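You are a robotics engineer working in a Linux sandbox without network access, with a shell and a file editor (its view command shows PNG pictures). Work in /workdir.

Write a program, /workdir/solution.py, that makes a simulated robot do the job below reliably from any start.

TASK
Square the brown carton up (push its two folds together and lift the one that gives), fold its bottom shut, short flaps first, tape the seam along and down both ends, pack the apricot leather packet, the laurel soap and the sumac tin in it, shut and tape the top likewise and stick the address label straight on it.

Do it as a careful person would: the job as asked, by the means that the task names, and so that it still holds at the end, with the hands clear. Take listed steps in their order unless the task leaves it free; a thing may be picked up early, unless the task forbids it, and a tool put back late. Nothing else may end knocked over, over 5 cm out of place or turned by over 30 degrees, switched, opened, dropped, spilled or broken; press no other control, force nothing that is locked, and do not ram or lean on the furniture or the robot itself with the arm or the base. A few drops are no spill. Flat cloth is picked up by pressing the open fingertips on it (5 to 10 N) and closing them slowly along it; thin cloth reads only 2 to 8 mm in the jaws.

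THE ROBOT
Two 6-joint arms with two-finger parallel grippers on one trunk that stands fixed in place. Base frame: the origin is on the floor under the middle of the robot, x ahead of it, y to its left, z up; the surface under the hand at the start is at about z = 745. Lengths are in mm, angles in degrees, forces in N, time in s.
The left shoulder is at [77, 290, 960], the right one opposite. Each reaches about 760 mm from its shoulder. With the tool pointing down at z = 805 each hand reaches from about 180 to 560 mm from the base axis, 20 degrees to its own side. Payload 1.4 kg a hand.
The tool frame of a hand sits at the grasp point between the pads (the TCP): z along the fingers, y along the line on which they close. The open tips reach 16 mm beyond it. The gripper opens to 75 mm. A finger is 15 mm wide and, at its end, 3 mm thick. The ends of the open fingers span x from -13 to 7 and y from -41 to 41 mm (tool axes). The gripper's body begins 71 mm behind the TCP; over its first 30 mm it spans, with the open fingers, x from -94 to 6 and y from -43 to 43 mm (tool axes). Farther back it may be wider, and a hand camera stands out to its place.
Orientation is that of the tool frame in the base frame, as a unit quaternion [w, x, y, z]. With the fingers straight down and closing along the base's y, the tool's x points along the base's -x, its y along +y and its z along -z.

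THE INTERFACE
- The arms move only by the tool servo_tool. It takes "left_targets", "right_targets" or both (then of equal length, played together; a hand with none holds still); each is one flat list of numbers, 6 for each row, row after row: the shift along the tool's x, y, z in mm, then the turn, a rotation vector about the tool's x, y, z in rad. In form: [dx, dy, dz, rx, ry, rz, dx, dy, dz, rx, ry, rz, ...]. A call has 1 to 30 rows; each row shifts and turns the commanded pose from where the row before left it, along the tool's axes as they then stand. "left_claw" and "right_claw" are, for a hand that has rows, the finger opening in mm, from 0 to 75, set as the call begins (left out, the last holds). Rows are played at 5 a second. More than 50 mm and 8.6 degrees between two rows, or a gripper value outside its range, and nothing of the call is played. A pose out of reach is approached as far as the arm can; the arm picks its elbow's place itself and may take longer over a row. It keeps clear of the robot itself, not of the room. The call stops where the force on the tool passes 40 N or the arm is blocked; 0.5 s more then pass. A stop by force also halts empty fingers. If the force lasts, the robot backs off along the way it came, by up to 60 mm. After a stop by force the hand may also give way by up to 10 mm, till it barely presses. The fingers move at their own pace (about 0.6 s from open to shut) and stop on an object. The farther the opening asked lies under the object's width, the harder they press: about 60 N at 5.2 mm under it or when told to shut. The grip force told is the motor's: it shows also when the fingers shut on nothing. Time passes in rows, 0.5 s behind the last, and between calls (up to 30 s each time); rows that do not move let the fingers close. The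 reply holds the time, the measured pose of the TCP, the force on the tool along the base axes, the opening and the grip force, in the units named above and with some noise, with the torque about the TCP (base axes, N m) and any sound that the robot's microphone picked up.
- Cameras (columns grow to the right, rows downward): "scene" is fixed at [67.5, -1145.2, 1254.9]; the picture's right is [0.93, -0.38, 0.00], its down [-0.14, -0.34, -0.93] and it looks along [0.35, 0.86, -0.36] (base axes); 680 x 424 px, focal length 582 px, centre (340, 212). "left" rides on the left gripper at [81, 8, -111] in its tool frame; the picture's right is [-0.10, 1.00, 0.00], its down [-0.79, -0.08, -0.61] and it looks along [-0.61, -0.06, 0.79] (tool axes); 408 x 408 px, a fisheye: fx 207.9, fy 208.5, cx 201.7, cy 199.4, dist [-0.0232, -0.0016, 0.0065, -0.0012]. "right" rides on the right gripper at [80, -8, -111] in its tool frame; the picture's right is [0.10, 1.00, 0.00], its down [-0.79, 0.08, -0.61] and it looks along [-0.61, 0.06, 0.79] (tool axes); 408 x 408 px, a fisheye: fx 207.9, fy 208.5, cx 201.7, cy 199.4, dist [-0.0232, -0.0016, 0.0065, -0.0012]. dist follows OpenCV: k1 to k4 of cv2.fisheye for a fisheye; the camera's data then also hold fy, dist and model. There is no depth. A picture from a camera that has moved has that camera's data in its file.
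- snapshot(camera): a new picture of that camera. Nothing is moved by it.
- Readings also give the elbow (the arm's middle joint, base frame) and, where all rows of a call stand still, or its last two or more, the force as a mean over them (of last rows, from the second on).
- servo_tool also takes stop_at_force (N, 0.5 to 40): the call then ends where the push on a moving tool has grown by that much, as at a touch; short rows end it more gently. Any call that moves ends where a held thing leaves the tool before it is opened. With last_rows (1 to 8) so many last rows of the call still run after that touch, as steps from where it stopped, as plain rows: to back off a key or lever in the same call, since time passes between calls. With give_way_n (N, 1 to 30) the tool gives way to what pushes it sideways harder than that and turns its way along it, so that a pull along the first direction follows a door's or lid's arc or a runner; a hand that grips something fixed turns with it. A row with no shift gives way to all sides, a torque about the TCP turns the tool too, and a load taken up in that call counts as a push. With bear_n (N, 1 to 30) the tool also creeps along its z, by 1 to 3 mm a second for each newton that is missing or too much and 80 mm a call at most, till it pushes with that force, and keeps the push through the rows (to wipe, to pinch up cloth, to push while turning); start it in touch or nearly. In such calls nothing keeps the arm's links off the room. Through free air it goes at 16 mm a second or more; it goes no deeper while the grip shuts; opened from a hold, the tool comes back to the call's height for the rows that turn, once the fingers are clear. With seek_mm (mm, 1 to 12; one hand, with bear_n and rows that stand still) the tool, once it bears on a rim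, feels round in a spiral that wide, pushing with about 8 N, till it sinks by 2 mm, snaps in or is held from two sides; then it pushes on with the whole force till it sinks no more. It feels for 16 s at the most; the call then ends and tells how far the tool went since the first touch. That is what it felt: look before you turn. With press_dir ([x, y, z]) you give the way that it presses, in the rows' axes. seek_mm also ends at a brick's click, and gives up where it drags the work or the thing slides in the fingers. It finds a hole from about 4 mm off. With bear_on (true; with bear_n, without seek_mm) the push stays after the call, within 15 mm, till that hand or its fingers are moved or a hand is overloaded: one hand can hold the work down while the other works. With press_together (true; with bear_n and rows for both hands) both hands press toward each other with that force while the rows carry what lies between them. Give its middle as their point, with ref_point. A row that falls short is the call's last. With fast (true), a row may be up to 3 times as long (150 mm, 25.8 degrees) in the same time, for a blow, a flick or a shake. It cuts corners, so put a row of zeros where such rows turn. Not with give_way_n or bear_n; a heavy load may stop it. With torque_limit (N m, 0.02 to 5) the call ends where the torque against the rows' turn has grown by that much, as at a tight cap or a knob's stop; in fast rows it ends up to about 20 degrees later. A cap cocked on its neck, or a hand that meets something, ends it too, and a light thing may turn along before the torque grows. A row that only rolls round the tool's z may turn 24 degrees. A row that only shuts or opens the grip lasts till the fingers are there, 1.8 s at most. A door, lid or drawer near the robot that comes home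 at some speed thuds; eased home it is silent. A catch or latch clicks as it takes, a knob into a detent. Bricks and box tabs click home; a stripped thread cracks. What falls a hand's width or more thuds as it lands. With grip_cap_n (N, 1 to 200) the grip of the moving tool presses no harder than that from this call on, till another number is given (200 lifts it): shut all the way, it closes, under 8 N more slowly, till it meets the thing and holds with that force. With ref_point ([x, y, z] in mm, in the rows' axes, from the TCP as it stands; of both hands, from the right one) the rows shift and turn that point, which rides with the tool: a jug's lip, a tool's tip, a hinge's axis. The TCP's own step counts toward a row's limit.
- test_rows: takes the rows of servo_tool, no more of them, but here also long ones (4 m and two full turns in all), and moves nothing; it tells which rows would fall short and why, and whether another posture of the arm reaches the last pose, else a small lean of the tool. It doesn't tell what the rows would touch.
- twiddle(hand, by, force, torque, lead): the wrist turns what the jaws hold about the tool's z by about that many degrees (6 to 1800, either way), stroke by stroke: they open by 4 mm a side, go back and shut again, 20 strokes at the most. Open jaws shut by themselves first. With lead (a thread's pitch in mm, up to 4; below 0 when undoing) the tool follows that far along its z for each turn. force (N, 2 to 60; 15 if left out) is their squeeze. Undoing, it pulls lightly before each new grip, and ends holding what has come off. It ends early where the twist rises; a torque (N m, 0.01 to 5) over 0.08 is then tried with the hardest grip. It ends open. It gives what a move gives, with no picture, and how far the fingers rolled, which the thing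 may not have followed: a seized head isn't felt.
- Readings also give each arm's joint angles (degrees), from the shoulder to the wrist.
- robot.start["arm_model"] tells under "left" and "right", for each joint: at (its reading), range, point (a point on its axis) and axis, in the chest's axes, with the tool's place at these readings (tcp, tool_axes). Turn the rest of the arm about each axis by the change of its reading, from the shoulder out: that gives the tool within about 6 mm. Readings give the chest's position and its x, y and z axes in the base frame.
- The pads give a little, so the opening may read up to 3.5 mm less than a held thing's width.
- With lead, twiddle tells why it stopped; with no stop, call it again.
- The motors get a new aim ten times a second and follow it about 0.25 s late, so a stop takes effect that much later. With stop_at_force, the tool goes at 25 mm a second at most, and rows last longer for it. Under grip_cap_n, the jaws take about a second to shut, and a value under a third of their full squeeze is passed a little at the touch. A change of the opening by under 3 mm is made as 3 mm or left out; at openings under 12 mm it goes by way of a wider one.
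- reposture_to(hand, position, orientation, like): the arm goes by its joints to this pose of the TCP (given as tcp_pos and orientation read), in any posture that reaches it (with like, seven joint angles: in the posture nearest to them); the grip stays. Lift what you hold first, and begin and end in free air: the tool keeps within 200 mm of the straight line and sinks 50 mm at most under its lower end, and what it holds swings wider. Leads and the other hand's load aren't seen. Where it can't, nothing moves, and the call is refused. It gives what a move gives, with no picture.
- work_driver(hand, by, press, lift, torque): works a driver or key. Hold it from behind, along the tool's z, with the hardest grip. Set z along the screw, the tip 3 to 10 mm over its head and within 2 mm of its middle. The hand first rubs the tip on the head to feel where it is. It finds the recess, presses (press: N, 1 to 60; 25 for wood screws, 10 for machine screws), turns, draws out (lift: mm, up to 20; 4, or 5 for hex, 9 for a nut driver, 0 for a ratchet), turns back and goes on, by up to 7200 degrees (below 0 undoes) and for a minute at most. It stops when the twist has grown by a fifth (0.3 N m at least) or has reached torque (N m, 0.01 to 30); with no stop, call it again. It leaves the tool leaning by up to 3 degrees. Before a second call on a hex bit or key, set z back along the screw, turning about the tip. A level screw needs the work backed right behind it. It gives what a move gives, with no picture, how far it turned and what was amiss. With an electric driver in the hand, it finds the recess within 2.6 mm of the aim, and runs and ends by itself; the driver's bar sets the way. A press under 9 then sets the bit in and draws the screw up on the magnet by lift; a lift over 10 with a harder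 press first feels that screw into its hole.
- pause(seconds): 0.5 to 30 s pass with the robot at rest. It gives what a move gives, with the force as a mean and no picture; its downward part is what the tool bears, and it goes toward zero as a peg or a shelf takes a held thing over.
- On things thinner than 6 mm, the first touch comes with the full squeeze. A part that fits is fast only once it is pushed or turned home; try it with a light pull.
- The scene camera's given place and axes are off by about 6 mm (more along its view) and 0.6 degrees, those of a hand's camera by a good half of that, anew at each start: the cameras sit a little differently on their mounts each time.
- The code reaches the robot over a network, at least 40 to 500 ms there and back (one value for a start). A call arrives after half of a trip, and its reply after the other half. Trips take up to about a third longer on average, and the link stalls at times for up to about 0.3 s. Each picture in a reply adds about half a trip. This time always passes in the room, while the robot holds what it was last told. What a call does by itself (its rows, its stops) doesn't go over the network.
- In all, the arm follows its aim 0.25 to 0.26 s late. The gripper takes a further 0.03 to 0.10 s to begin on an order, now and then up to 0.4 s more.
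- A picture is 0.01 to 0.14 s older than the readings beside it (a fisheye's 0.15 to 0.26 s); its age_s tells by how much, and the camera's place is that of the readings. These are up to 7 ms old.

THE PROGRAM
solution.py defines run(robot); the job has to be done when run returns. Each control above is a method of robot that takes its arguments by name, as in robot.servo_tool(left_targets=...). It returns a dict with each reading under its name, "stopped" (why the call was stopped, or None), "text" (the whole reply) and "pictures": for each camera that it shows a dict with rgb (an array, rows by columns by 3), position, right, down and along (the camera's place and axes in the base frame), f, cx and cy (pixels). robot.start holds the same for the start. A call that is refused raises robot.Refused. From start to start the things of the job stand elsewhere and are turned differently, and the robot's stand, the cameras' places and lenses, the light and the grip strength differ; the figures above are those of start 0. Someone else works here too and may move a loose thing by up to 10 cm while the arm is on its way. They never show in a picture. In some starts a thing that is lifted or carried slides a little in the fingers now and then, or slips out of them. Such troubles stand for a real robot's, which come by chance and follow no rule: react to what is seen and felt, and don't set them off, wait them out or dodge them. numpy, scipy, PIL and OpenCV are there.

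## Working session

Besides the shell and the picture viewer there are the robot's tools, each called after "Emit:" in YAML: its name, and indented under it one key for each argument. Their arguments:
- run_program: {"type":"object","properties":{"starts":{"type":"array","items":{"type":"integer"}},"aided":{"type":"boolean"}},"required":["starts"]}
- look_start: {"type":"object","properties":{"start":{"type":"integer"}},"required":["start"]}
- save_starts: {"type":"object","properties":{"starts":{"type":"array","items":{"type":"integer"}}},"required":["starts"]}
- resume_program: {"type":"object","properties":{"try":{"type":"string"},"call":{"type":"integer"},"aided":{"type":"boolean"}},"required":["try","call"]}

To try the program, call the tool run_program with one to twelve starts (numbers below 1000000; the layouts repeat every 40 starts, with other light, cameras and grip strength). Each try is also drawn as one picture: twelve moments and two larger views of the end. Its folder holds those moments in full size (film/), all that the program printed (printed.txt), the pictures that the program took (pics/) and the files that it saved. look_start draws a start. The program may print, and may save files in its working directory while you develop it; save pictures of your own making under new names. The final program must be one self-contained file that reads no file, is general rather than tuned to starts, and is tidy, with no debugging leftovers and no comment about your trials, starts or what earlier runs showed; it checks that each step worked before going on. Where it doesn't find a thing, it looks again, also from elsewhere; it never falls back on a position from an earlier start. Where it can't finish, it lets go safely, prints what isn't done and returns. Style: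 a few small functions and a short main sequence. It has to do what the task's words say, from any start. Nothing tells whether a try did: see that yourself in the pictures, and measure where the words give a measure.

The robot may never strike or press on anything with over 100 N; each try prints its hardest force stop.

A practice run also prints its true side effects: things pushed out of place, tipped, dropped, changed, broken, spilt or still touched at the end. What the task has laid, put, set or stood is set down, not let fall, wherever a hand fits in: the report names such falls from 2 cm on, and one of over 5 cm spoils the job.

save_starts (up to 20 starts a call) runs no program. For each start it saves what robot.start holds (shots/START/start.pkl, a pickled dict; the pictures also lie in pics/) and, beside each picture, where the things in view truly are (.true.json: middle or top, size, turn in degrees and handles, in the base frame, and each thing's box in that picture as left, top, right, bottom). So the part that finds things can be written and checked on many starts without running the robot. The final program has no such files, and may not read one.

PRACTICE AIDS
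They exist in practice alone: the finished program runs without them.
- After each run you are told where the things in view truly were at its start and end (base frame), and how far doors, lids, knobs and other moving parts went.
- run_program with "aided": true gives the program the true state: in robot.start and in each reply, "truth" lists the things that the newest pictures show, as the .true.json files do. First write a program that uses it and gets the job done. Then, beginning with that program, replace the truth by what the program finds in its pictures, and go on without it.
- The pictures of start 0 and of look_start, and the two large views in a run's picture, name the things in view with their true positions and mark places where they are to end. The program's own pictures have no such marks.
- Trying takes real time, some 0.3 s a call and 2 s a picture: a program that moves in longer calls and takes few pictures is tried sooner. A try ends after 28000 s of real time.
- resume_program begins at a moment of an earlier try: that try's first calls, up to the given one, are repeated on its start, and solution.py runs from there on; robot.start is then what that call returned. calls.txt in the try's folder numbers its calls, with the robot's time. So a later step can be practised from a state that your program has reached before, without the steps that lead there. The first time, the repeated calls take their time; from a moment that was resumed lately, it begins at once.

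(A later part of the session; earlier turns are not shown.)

```bash
cd /workdir; ls; ls src dev; wc -l src/*.py dev/devkit.py
```

```text
dev
pics
runs
shots
solution.py
src
start0
v
dev:
ba0.py
ba1.py
ba2.py
ba3.py
ba4.py
ba5.py
ba6.py
base.py
cam.py
devkit.py
dry.py
e1.py
e10.py
e11.py
e12.py
e13.py
e14.py
e15.py
e16.py
e17.py
e18.py
e19.py
e2.py
e20.py
e21.py
e22.py
e23.py
e24.py
e25.py
e26.py
e27.py
e28.py
e29.py
e3.py
e30.py
e31.py
e32.py
e33.py
e4.py
e5.py
e6.py
e7.py
e8.py
e9.py
fit0.py
fit1.py
fit2.py
fr.py
gen1.py
go.sh
k.py
k1.py
kin.py
kp.py
ly.py
mk.sh
ov.py
ov2.py
rig0.py
s1.py
s10.py
s11.py
s12.py
s13.py
s14.py
s2.py
s3.py
s4.py
s5.py
s6.py
s7.py
s8.py
s9.py
t1.py
t10.py
t11.py
t2.py
t3.py
t4.py
t5.py
t6.py
t7.py
t8.py
t9.py
tri.py
tri2.py
util.py

src:
a_core.py
c_vision.py
d_survey.py
e_carton.py
f_square.py
g_fold.py
h_tape.py
  575 src/a_core.py
  178 src/c_vision.py
   70 src/d_survey.py
   44 src/e_carton.py
  161 src/f_square.py
  149 src/g_fold.py
  123 src/h_tape.py
  119 dev/devkit.py
 1419 total
```

```bash
cd /workdir; cat src/a_core.py
```

```text
"""Erects a flat carton, tapes its bottom, packs it, tapes its top and labels it."""
import itertools
import re

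import cv2
import numpy as np
from scipy.optimize import least_squares
from scipy.spatial.transform import Rotation

SIDES = ("left", "right")
TABLE = 745.0
UP = np.array([0.0, 0.0, 1.0])
DOWN = np.diag([-1.0, 1.0, -1.0])
REST = [-12, 5, 95, 62, 90, 0]


class Trouble(Exception):
    """A step did not work and could not be put right."""


# ---------------------------------------------------------------- geometry

def unit(v):
    v = np.asarray(v, float)
    return v / np.linalg.norm(v)


def turn(axis, degrees):
    return cv2.Rodrigues(unit(axis) * np.radians(degrees))[0]


def rx(degrees):
    return turn([1, 0, 0], degrees)


def ry(degrees):
    return turn([0, 1, 0], degrees)


def rz(degrees):
    return turn([0, 0, 1], degrees)


def pose(p=(0, 0, 0), R=np.eye(3)):
    T = np.eye(4)
    T[:3, :3], T[:3, 3] = R, p
    return T


def inv(T):
    return pose(-T[:3, :3].T @ T[:3, 3], T[:3, :3].T)


def at(T, points):
    return np.asarray(points, float) @ T[:3, :3].T + T[:3, 3]


def shifted(T, by):
    return pose(T[:3, 3] + by, T[:3, :3])


def rotvec(R):
    return Rotation.from_matrix(R).as_rotvec()


def nudged(T, x):
    """T turned by x[:3] (degrees) and shifted by x[3:], both in its own axes."""
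    return T @ pose(x[3:6], cv2.Rodrigues(np.radians(x[:3]))[0])


def blend(A, B, s):
    spin = cv2.Rodrigues(s * rotvec(A[:3, :3].T @ B[:3, :3]))[0]
    return pose(A[:3, 3] + s * (B[:3, 3] - A[:3, 3]), A[:3, :3] @ spin)


def gap(A, B):
    """Distance (mm) and angle (degrees) between two poses."""
    return np.linalg.norm(A[:3, 3] - B[:3, 3]), np.degrees(np.linalg.norm(rotvec(A[:3, :3].T @ B[:3, :3])))


def axes(z, x):
    """The rotation with this z axis, and its x axis as near to x as can be."""
    z = unit(z)
    x = unit(np.asarray(x, float) - z * np.dot(z, x))
    return np.column_stack([x, np.cross(z, x), z])


def heading(v):
    return np.degrees(np.arctan2(v[1], v[0]))


def wrap(degrees, period=360):
    return (degrees + period / 2) % period - period / 2


def block(T, *size):
    """An obstacle: the pose of its middle and its half sizes."""
    return T, np.array(size) / 2


def hand(bearing, tilt, roll=0):
    """A hand that points down, is rolled, and is then tilted to point toward the bearing."""
    return rz(bearing) @ ry(-tilt) @ rz(roll) @ DOWN


def tip(p, R, x=-1.0, y=0.0):
    """The pose of a hand whose fingertips are at p."""
    return pose(np.asarray(p, float) - R @ [x, y, 16], R)


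def back(T, distance):
    return T @ pose([0, 0, -distance])


def other(side):
    return SIDES[side == "left"]


# ---------------------------------------------------------------- arms

class Arm:
    """Kinematics of one arm, with the difference between its motors and its links."""

    JOINTS = [0, 1, 3, 4, 5, 6]
    FLEX = np.array([0, 0.055, 0.055, 0.27, 0.44, 0])  # degrees per N m
    PLAY = np.array([0, 0, 0, 0.09, 0.08, 0])
    LAG = np.array([0.12, 0.04, 0.02, 0.02, 0.04, 0.05])  # of the links behind the motors
    GIVE = np.degrees(1 / np.array([80, 80, 80, 10, 10, 10]))  # of the motors, in degrees per N m
    DRAG = np.array([0.12, 0.4, 0.25, 0.25, 0.25, 0.18])  # by how many degrees friction holds each joint back
    FINGER = [(-1, 0, 10, 6), (-6, 1, -4, 10), (-10, 2, -22, 13), (-30, 3, -24, 11), (-15, 8, -46, 18),
              (-50, 4, -46, 15)]

    def __init__(self, start, side):
        model = start["arm_model"][side]
        self.side = side
        self.zero, self.range, self.point, self.axis = (
            np.array(model[key], float)[self.JOINTS] for key in ("at", "range", "point", "axis"))
        self.axis /= np.linalg.norm(self.axis, axis=1, keepdims=True)
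        self.twist = np.zeros((6, 4, 4))
        self.twist[:, :3, :3] = np.cross(np.eye(3), self.axis[:, None])
        self.twist[:, :3, 3] = np.cross(self.point, self.axis)
        self.tool = pose(model["tcp"], axes(model["tool_axes"][2], model["tool_axes"][0]))
        self.chest = pose(start["chest position"], axes(start["chest axes"][2], start["chest axes"][0]))
        self.offset = np.zeros(6)
        self.mount = np.zeros(6)
        self.rise = 0.0
        self.tint = np.zeros(3)
        self.carry()
        self.reread(start)

    def carry(self, weight=0.0, centre=(0, 0, 0), contact=(0, 0, 0), load=()):
        """Tells what the hand holds: its weight, and in the tool's axes its centre, pushing point and spheres."""
        self.weight, self.centre, self.contact, self.load = weight, centre, contact, list(load)

    def chain(self, q):
        """The tool's pose, and a point and the direction of every joint's axis; q may hold many postures."""
        angles = np.radians(q - self.zero)[..., None, None]
        links = np.eye(4) + np.sin(angles) * self.twist + (1 - np.cos(angles)) * (self.twist @ self.twist)
        frames = [self.chest @ links[..., 0, :, :]]
        for i in range(1, 6):
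            frames.append(frames[-1] @ links[..., i, :, :])
        frames = np.stack(frames, -3)
        points = (frames[..., :3, :3] @ self.point[..., None])[..., 0] + frames[..., :3, 3]
        return frames[..., 5, :, :] @ self.tool, points, (frames[..., :3, :3] @ self.axis[..., None])[..., 0]

    def balls(self, q):
        """Centres and radii of spheres that cover the hand, what it holds and the arm."""
        F, p, dirs = self.chain(np.atleast_2d(q))
        hand = [(81, 8 if self.side == "left" else -8, -111, 23), (20, 0, -118, 10), (45, 0, -116, 10)]
        hand += [(-44, 0, z, 32) for z in (-100, -130, -166)]
        hand += [(x, y, -72, 24) for x in (-18, -45, -73) for y in (-21, 21)]
        hand += [(x, k * (self.width / 2 + y), z, r) for k in (-1, 1) for x, y, z, r in self.FINGER]
        hand = np.array(hand + self.load)
        centres = [hand[:, :3] @ F[:, :3, :3].transpose(0, 2, 1) + F[:, None, :3, 3], p[:, 4:5] + 10 * dirs[:, 4:5],
                   np.linspace(p[:, 3], p[:, 2], 7, axis=1), np.linspace(p[:, 2], p[:, 1], 6, axis=1)[:, :4]]
        return np.concatenate(centres, 1), np.r_[hand[:, 3], 36, 38, [35] * 6, [43] * 4]

    def fk(self, q):
        return self.chain(q)[0]

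    def limits(self):
        return (self.range + self.offset[:, None] + [2.5, -2.5]).T

    def ik(self, T, q):
        """Joint angles for the pose, starting from q, and by how much they miss it."""
        low, high = self.limits()
        for _ in range(40):
            F, points, dirs = self.chain(q)
            miss = np.r_[T[:3, 3] - F[:3, 3], 200 * cv2.Rodrigues(T[:3, :3] @ F[:3, :3].T)[0].ravel()]
            if np.linalg.norm(miss) < 0.1:
                break
            J = np.vstack([np.cross(dirs, F[:3, 3] - points).T, 200 * dirs.T])
            step = np.degrees(np.linalg.solve(J.T @ J + 20 * np.eye(6), J.T @ miss))
            q, before = np.clip(q + step * min(1, 25 / np.abs(step).max()), low, high), q
            if np.abs(q - before).max() < 0.003:
                break
        return q, np.linalg.norm(miss)

    def sag(self, q):
        """How far the links bend under their own weight, in degrees at each joint."""
        F, p, dirs = self.chain(q)
        centres = np.array([(p[1] + p[2]) / 2, (p[2] + p[3]) / 2, p[4], p[5], at(F, [-44, 0, -100])])
        weights = np.outer([1.5, 1.0, 0.45, 0.4, 0.6], -9.81e-3 * UP)
        torque = np.array([np.cross(centres[max(j - 1, 0):] - p[j], weights[max(j - 1, 0):]).sum(0) @ dirs[j]
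                           for j in range(6)])
        return self.FLEX * torque + self.PLAY * np.tanh(torque / 0.08)

    def read(self, reply):
        w, x, y, z = reply[self.side + "_orientation"]
        self.told = pose(reply[self.side + "_tcp_pos"] + self.rise * UP, Rotation.from_quat([x, y, z, w]).as_matrix())
        self.motors = np.array(reply[self.side + "_joint angles"], float)[self.JOINTS]
        self.force = np.array(reply.get(self.side + "_mean force", reply[self.side + "_wrist_force"]), float)
        self.width = reply[self.side + "_grip_width"]

    def reread(self, reply):
        """Takes the measured pose as the commanded one, as the robot does after a stop."""
        self.read(reply)
        self.sent, self.aim, self.push, self.sense = self.told, self.motors, np.zeros(3), np.zeros(6)
        self.rebase()

    def lift(self, by):
        """Raises the frame in which true poses are told."""
        self.rise += by
        self.chest, self.told, self.sent = (shifted(T, by * UP) for T in (self.chest, self.told, self.sent))
        self.rebase()

    def rebase(self):
        self.q = self.links() + self.offset
        self.goal = self.true()

    def strain(self):
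        """The torque that each motor gives beyond the arm's own weight and friction."""
        return (self.aim - self.motors - self.sense * self.DRAG) / self.GIVE

    def links(self):
        return self.motors + self.sag(self.motors) - self.FLEX * self.strain() - self.LAG * self.sense

    def true(self):
        """Where the tool really is."""
        return self.fk(self.links() + self.offset) @ inv(self.fk(self.motors)) @ self.told

    def felt(self):
        """The force that the hand exerts, from how far its motors lag."""
        F, points, dirs = self.chain(self.links() + self.offset)
        torque = self.strain() - np.cross(dirs, at(F, self.centre) - points) @ (self.weight * UP) / 1000
        trust = self.GIVE / self.DRAG
        levers = np.cross(dirs, at(F, self.contact) - points) / 1000
        return np.linalg.lstsq(levers * trust[:, None], torque * trust, rcond=None)[0]

    def bearing(self, p):
        """The direction in which a place lies from this arm's shoulder."""
        return heading(np.asarray(p)[:2] - self.point[0, :2])

    def aim_for(self, row):
        """The motors' aim for a row: the links' angles, the tool's push and the way each joint is turning."""
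        q, push, sense = np.split(row, [6, 9])
        F, points, dirs = self.chain(q)
        torque = sum(np.cross(dirs, at(F, point) - points) @ force / 1000
                     for point, force in ((self.contact, push), (self.centre, self.weight * UP)))
        return q - self.offset - self.sag(q) + torque * (self.GIVE + self.FLEX) + sense * (self.DRAG + self.LAG)

    def order(self, row):
        return self.fk(self.aim_for(row))

    def row(self):
        return np.r_[self.q, self.push, self.sense]


class Robot:
    """Moves the hands through true poses."""

    def __init__(self, robot):
        self.robot = robot
        self.arm = {side: Arm(robot.start, side) for side in SIDES}
        self.reply = robot.start
        self.known = {}
        self.room = {"table": [block(pose([600, 0, TABLE - 100]), 1000, 2000, 200)],
                     "trunk": [block(pose([0, 0, 785]), 330, 1000, 200)]}

    def spaces(self, points, without=()):
        """The distance of each point from the nearest thing in the room."""
        T, half = map(np.array, zip(*[b for name, parts in self.room.items() if name not in without for b in parts]))
        out = np.abs((points.reshape(-1, 3) - T[:, None, :3, 3]) @ T[:, :3, :3]) - half[:, None]
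        apart = np.linalg.norm(np.maximum(out, 0), axis=-1) + np.minimum(out.max(-1), 0)
        return apart.min(0).reshape(points.shape[:-1])

    def apart(self, side, q):
        """For each posture, the least room between this arm and the other."""
        (centres, radii), arm = self.arm[side].balls(q), self.arm[other(side)]
        others, widths = arm.balls(arm.q)
        return (np.linalg.norm(centres[:, :, None] - others[0], axis=-1) - radii[:, None] - widths).min((1, 2)) - 10

    def clearance(self, side, q, without=()):
        """For each posture, the least room between this arm and the things or the other arm."""
        centres, radii = self.arm[side].balls(q)
        room = (self.spaces(centres, without) - radii).min(1)
        return room if other(side) in without else np.minimum(room, self.apart(side, q))

    def ease(self, side, poses, without=()):
        """How well the hand gets through the poses: its least room in mm, less where joints near their limits."""
        arm = self.arm[side]
        try:
            rows = [self.posture(side, poses[0])]
        except Trouble:
            return -999
        for T in poses[1:]:
            q, miss = arm.ik(T, rows[-1])
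            if miss > 3:
                return -999
            rows.append(q)
        low, high = arm.limits()
        return min(self.clearance(side, np.array(rows), without).min(), 3 * np.minimum(rows - low, high - rows).min())

    def choose(self, side, ways, without=(), enough=20, least=0):
        """The first of the ways (lists of poses) that has room enough, else the one with the most."""
        best = (least, None)
        for way in ways:
            best = max(best, (self.ease(side, way, without), way), key=lambda pair: pair[0])
            if best[0] >= enough:
                break
        if best[1] is None:
            raise Trouble(f"the {side} hand has no room to work")
        return best[1]

    def route(self, side, end, margin=22):
        """Postures that lead the arm to the end posture, clear of everything."""
        arm, rng = self.arm[side], np.random.default_rng(0)
        s = np.linspace(0, 1, 41)
        ends = self.clearance(side, np.array([arm.q, end])) - 1
        need = np.minimum(margin, np.minimum(ends[0] + 60 * s, ends[1] + 60 * (1 - s)))
        waves = np.sin(np.outer(s, [1, 2, 3]) * np.pi)
        best, bends, (low, high) = (np.inf, None, None), np.zeros((3, 6)), arm.limits()
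        low[2] = min(30, arm.q[2], end[2])
        for n in range(1500):
            trial = bends + min(n, 1) * rng.normal(0, rng.choice([2, 6, 16]), (3, 6)) / [[1], [2], [3]]
            way = np.clip(np.linspace(arm.q, end, 41) + waves @ trial, low + 4 * waves[:, :1], high - 4 * waves[:, :1])
            lack = np.maximum(need - self.clearance(side, way), 0)
            cost = lack.sum() + 0.3 * np.linalg.norm(np.diff(way, axis=0), axis=1).sum()
            if cost < best[0]:
                best, bends = (cost, lack.max(), way), trial
            if best[1] < 1 or best[1] < 5 and n > 200:
                break
        if best[1] > margin / 2:
            raise Trouble(f"the {side} hand finds no free way to {arm.fk(end)[:3, 3].round()}")
        count = int(np.abs(np.diff(best[2], axis=0)).max() * 40 / 7) + 2
        return [np.array([np.interp(t, s, joint) for joint in best[2].T]) for t in np.linspace(0, 1, count)[1:]]

    def go(self, side, to, claw=None, hold=0):
        """Brings one hand through free air to a pose or a posture."""
        if claw is not None and abs(claw - self.arm[side].width) > 3:
            self.grip(side, claw, 3)
        way = self.route(side, self.posture(side, to) if np.ndim(to) == 2 else np.array(to, float))
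        if not self.play({side: way + way[-1:] * hold}, {}):
            raise Trouble(f"the {side} hand was stopped on its way")

    def meet(self, left, right, claws=(None, None)):
        """Brings both hands to their poses, one after the other; the right one makes way first if it has to."""
        if self.apart("left", self.posture("left", left))[0] < 30:
            self.go("right", REST)
        self.go("left", left, claws[0])
        self.go("right", right, claws[1])

    def move(self, left=None, right=None, speed=150, spin=38, hold=0, **options):
        """Moves along straight lines through the poses; tells whether it got to the end."""
        ways = {s: w if isinstance(w, list) else [w] for s, w in zip(SIDES, (left, right)) if w is not None}
        now = {s: self.arm[s].goal for s in ways}
        rows = {s: [] for s in ways}
        for i in range(max(map(len, ways.values()))):
            to = {s: w[min(i, len(w) - 1)] for s, w in ways.items()}
            n = int(np.ceil(max(5 * max(np.divide(gap(now[s], to[s]), (speed, spin))) for s in ways) - 0.01)) or 1
            for s in ways:
                rows[s] += [blend(now[s], to[s], (k + 1) / n) for k in range(n)]
            now = to
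        return self.play({s: self.solve(s, r + r[-1:] * hold) for s, r in rows.items()}, options)

    def solve(self, side, poses):
        arm, rows = self.arm[side], []
        q = arm.q
        for T in poses:
            q, miss = arm.ik(T, q)
            if miss > 12:
                raise Trouble(f"the {side} hand cannot reach {T[:3, 3].round()}")
            rows.append(q)
        return rows

    def swing(self, left=None, right=None, hold=0, **options):
        """Moves through free air by the joints, to poses or to joint angles."""
        ends = {s: self.posture(s, w) if np.ndim(w) == 2 else np.array(w, float)
                for s, w in zip(SIDES, (left, right)) if w is not None}
        n = int(max(np.abs(q - self.arm[s].q).max() for s, q in ends.items()) / 8) + 1
        return self.play({s: list(np.linspace(self.arm[s].q, q, n + 1)[1:]) + [q] * hold for s, q in ends.items()},
                         options)

    def posture(self, side, T):
        arm = self.arm[side]
        for seed in (arm.q, *([20, 10, 90, 50, 90, roll] for roll in (0.0, 90.0, -90.0))):
            q, miss = arm.ik(T, np.array(seed))
            if miss < 3:
                return q
        raise Trouble(f"the {side} hand cannot reach {T[:3, 3].round()}")

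    def play(self, rows, options):
        """Sends rows of joint angles, split into steps and calls that the servo accepts."""
        steps = {s: [] for s in rows}
        last = {s: (self.arm[s].row(), self.arm[s].sent) for s in rows}
        for s, angles in rows.items():
            arm = self.arm[s]
            pushes = np.linspace(arm.push, options.pop(s + "_push", arm.push), len(angles) + 1)
            senses = [arm.sense]
            for step in np.diff([arm.q, *angles], axis=0):
                senses.append(np.clip(senses[-1] + step / 0.12, -1, 1))
            rows[s] = np.hstack([angles, pushes[1:], senses[1:]])
        for row in zip(*rows.values()):
            ends = {s: (r, self.arm[s].order(r)) for s, r in zip(rows, row)}
            n = int(max(max(np.divide(gap(last[s][1], ends[s][1]), (46, 8))) for s in rows)) + 1
            for s in rows:
                between = np.linspace(last[s][0], ends[s][0], n + 1)[1:-1]
                steps[s] += [(r, self.arm[s].order(r)) for r in between] + [ends[s]]
            last = ends
        count = len(next(iter(steps.values())))
        return all(self.send({s: steps[s][first:first + 30] for s in rows}, options) for first in range(0, count, 30))

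    def send(self, steps, options):
        call = dict(options)
        for side, part in steps.items():
            poses = [self.arm[side].sent] + [T for _, T in part]
            call[side + "_targets"] = [float(v) for A, B in zip(poses, poses[1:]) for D in [inv(A) @ B]
                                       for v in (*D[:3, 3], *rotvec(D[:3, :3]))]
        self.reply = reply = self.robot.servo_tool(**call)
        short = re.findall(r"(\w+) hand out of reach[^\n]*?\(row (\d+):[^\n]*?short by ([\d.]+) mm", reply["text"])
        for side, arm in self.arm.items():
            arm.read(reply)
            if reply["stopped"]:
                arm.reread(reply)
            elif side in steps:
                k = int(short[0][1]) - 1 if short else len(steps[side]) - 1
                before = steps[side][k - 1] if k else (arm.row(), arm.sent)
                row, T = steps[side][k]
                lost = sum(float(mm) for hand, _, mm in short if hand == side) / (gap(before[1], T)[0] + 1e-6)
                row, arm.sent = row + min(lost, 1) * (before[0] - row), blend(T, before[1], min(lost, 1))
                arm.q, arm.push, arm.sense = np.split(row, [6, 9])
                arm.goal, arm.aim = arm.fk(arm.q), arm.aim_for(row)
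        return not (reply["stopped"] or short)

    def grip(self, side, width, rows=4, **options):
        self.move(**{side: self.arm[side].goal, side + "_claw": float(width)}, hold=rows - 1, **options)
        return self.arm[side].width

    def settle(self, side, T, within=1.5):
        """Moves to the pose in free air and makes up for the joints' friction."""
        arm = self.arm[side]
        self.move(**{side: T})
        for _ in range(2):
            off, tilt = gap(arm.true(), T)
            if off > within or tilt > 1:
                self.move(**{side: arm.goal @ inv(arm.true()) @ T})

    def look(self, name):
        picture = self.robot.snapshot(camera=name)["pictures"][name]
        return View(picture, self.arm.get(name), self.arm.values())


# ---------------------------------------------------------------- cameras

class View:
    """A picture with its camera; a hand's camera follows the arm's calibration."""

    def __init__(self, picture, arm, arms):
        self.rgb = np.ascontiguousarray(picture["rgb"])
        self.f = np.array([picture["f"], picture.get("fy", picture["f"])])
        self.c = np.array([picture["cx"], picture["cy"]])
        self.k = np.r_[picture["dist"][::-1], 1] if picture.get("model") == "fisheye" else None
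        self.T = pose(picture["position"], axes(picture["along"], picture["right"]))
        self.arm, self.balls = arm, [a.balls(a.links() + a.offset) for a in arms if a is not arm]
        if arm:
            self.q, self.opening = arm.links(), arm.width
            self.on_tool = inv(arm.fk(arm.motors)) @ shifted(self.T, arm.rise * UP)
            self.place()

    def place(self):
        self.hand = self.arm.fk(self.q + self.arm.offset)
        self.T = nudged(self.hand @ self.on_tool, self.arm.mount)

    def pixels(self, points):
        X = (np.asarray(points, float) - self.T[:3, 3]) @ self.T[:3, :3]
        if self.k is None:
            return X[..., :2] / np.maximum(X[..., 2:], 1e-3) * self.f + self.c
        r = np.linalg.norm(X[..., :2], axis=-1, keepdims=True) + 1e-9
        angle = np.minimum(np.arctan2(r, X[..., 2:]), 1.5)
        return X[..., :2] / r * angle * np.polyval(self.k, angle ** 2) * self.f + self.c

    def bearings(self, uv):
        """Unit rays in the camera's own axes."""
        m = (np.asarray(uv, float) - self.c) / self.f
        r = np.linalg.norm(m, axis=-1, keepdims=True) + 1e-9
        angle = np.arctan(r) if self.k is None else r
        for _ in range(0 if self.k is None else 5):
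            angle = r / np.polyval(self.k, angle ** 2)
        return np.concatenate([m / r * np.sin(angle), np.cos(angle)], -1)

    def on_level(self, uv, z):
        ray = self.bearings(uv) @ self.T[:3, :3].T
        return self.T[:3, 3] + ray * (z - self.T[2, 3]) / np.minimum(ray[..., 2:], -1e-3)

    def clear(self):
        """1 where the picture shows the room rather than the hand or the lens's rim."""
        mask = np.ones(self.rgb.shape[:2], np.uint8)
        for centres, radii in self.balls:
            far = np.linalg.norm(centres[0] - self.T[:3, 3], axis=1)
            for uv, r in zip(self.pixels(centres[0]), 1.1 * self.f[0] * radii / far):
                cv2.circle(mask, np.clip(uv, -999, 1999).astype(int).tolist(), int(r) + 1, 0, -1)
        if self.arm:
            rows, cols = np.indices(mask.shape)
            mask[np.hypot(cols - self.c[0], rows - self.c[1]) > 212] = 0
            y = self.opening / 2
            parts = [[(x, s * w, z) for x, z, thick in ((9, 18, 6), (-15, 18, 6), (10, -66, 34), (-96, -66, 30))
                      for w in (y - 3, y + thick)] for s in (-1, 1)]
            parts.append([(x, w, z) for x in (12, -96) for w in (-48, 48) for z in (-60, -100)])
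            parts.append([(x, w, z) for x in (-6, -80) for w in (-34, 34) for z in (-90, -200)])
            for corners in map(np.array, parts):
                cloud = np.linspace(corners[:, None], corners[None], 5).reshape(-1, 3)
                cv2.fillConvexPoly(mask, cv2.convexHull(self.pixels(at(self.hand, cloud)).astype(np.int32)), 0)
        return mask


# ---------------------------------------------------------------- calibration

def matched_rays(views):
    """Features seen in two views: the views' indices and the ray in each."""
    sift, found = cv2.SIFT_create(contrastThreshold=0.012, enable_precise_upscale=True), []
    for view in views:
        mask = cv2.erode(view.clear(), np.ones((9, 9), np.uint8))
        keys, d = sift.detectAndCompute(cv2.cvtColor(view.rgb, cv2.COLOR_RGB2GRAY), mask)
        small = np.array([key.size < 9 for key in keys])
        found.append((view.bearings([key.pt for key in keys])[small], np.sqrt(d / d.sum(1, keepdims=True))[small]))
    out = []
    for i, (a, da) in enumerate(found):
        for j, (b, db) in enumerate(found[:i]):
            dist = np.sqrt(np.maximum(2 - 2 * da @ db.T, 0))
            k, two = dist.argmin(1), np.partition(dist, 1, axis=1)[:, :2]
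            normal = np.cross(unit(views[j].T[:3, 3] - views[i].T[:3, 3]), a @ views[i].T[:3, :3].T)
            good = (two[:, 0] < 0.75 * two[:, 1]) & (dist.argmin(0)[k] == np.arange(len(k)))
            good &= np.abs((normal * (b[k] @ views[j].T[:3, :3].T)).sum(1)) < 0.25
            out += [(i, j, a[m], b[k[m]]) for m in np.flatnonzero(good)]
    return [np.array(column) for column in zip(*out)]


def calibrate(arms, views):
    """Fits the joints' offsets and the cameras' mounts so that the views agree with each other."""
    i, j, a, b = matched_rays(views)
    spread = np.tile([0.6, 0.3, 0.4, 1.5, 1.5, 4, 0.3, 0.3, 0.3, 3, 3, 6], 2)

    def misfit(x):
        for arm, values in zip(arms, (x * spread).reshape(2, 2, 6)):
            arm.offset, arm.mount = values
        for view in views:
            view.place()
        T = np.array([view.T for view in views])
        ra, rb = np.einsum("nij,nj->ni", T[i, :3, :3], a), np.einsum("nij,nj->ni", T[j, :3, :3], b)
        na, nb = (np.cross(T[j, :3, 3] - T[i, :3, 3], r) for r in (ra, rb))
        return 208 * (na * rb).sum(1) / np.sqrt((na ** 2).sum(1) + (nb ** 2).sum(1))

    x = np.zeros(24)
    for scale in (12, 6, 3, 2, 1, 1, 0.6, 0.6, 0.6):
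        r = misfit(x)
        J = np.column_stack([(misfit(x + 1e-3 * e) - r) / 1e-3 for e in np.eye(24)])
        step = np.zeros(24)
        for _ in range(6):
            w = 1 / (1 + ((r + J @ step) / scale) ** 2) / (3 * scale) ** 2
            step = -np.linalg.solve(J.T * w @ J + np.eye(24), J.T * w @ r + x)
        x += step
    agreeing = np.count_nonzero(np.abs(misfit(x)) < 1)
    for arm in arms:
        arm.rebase()
    return agreeing
```

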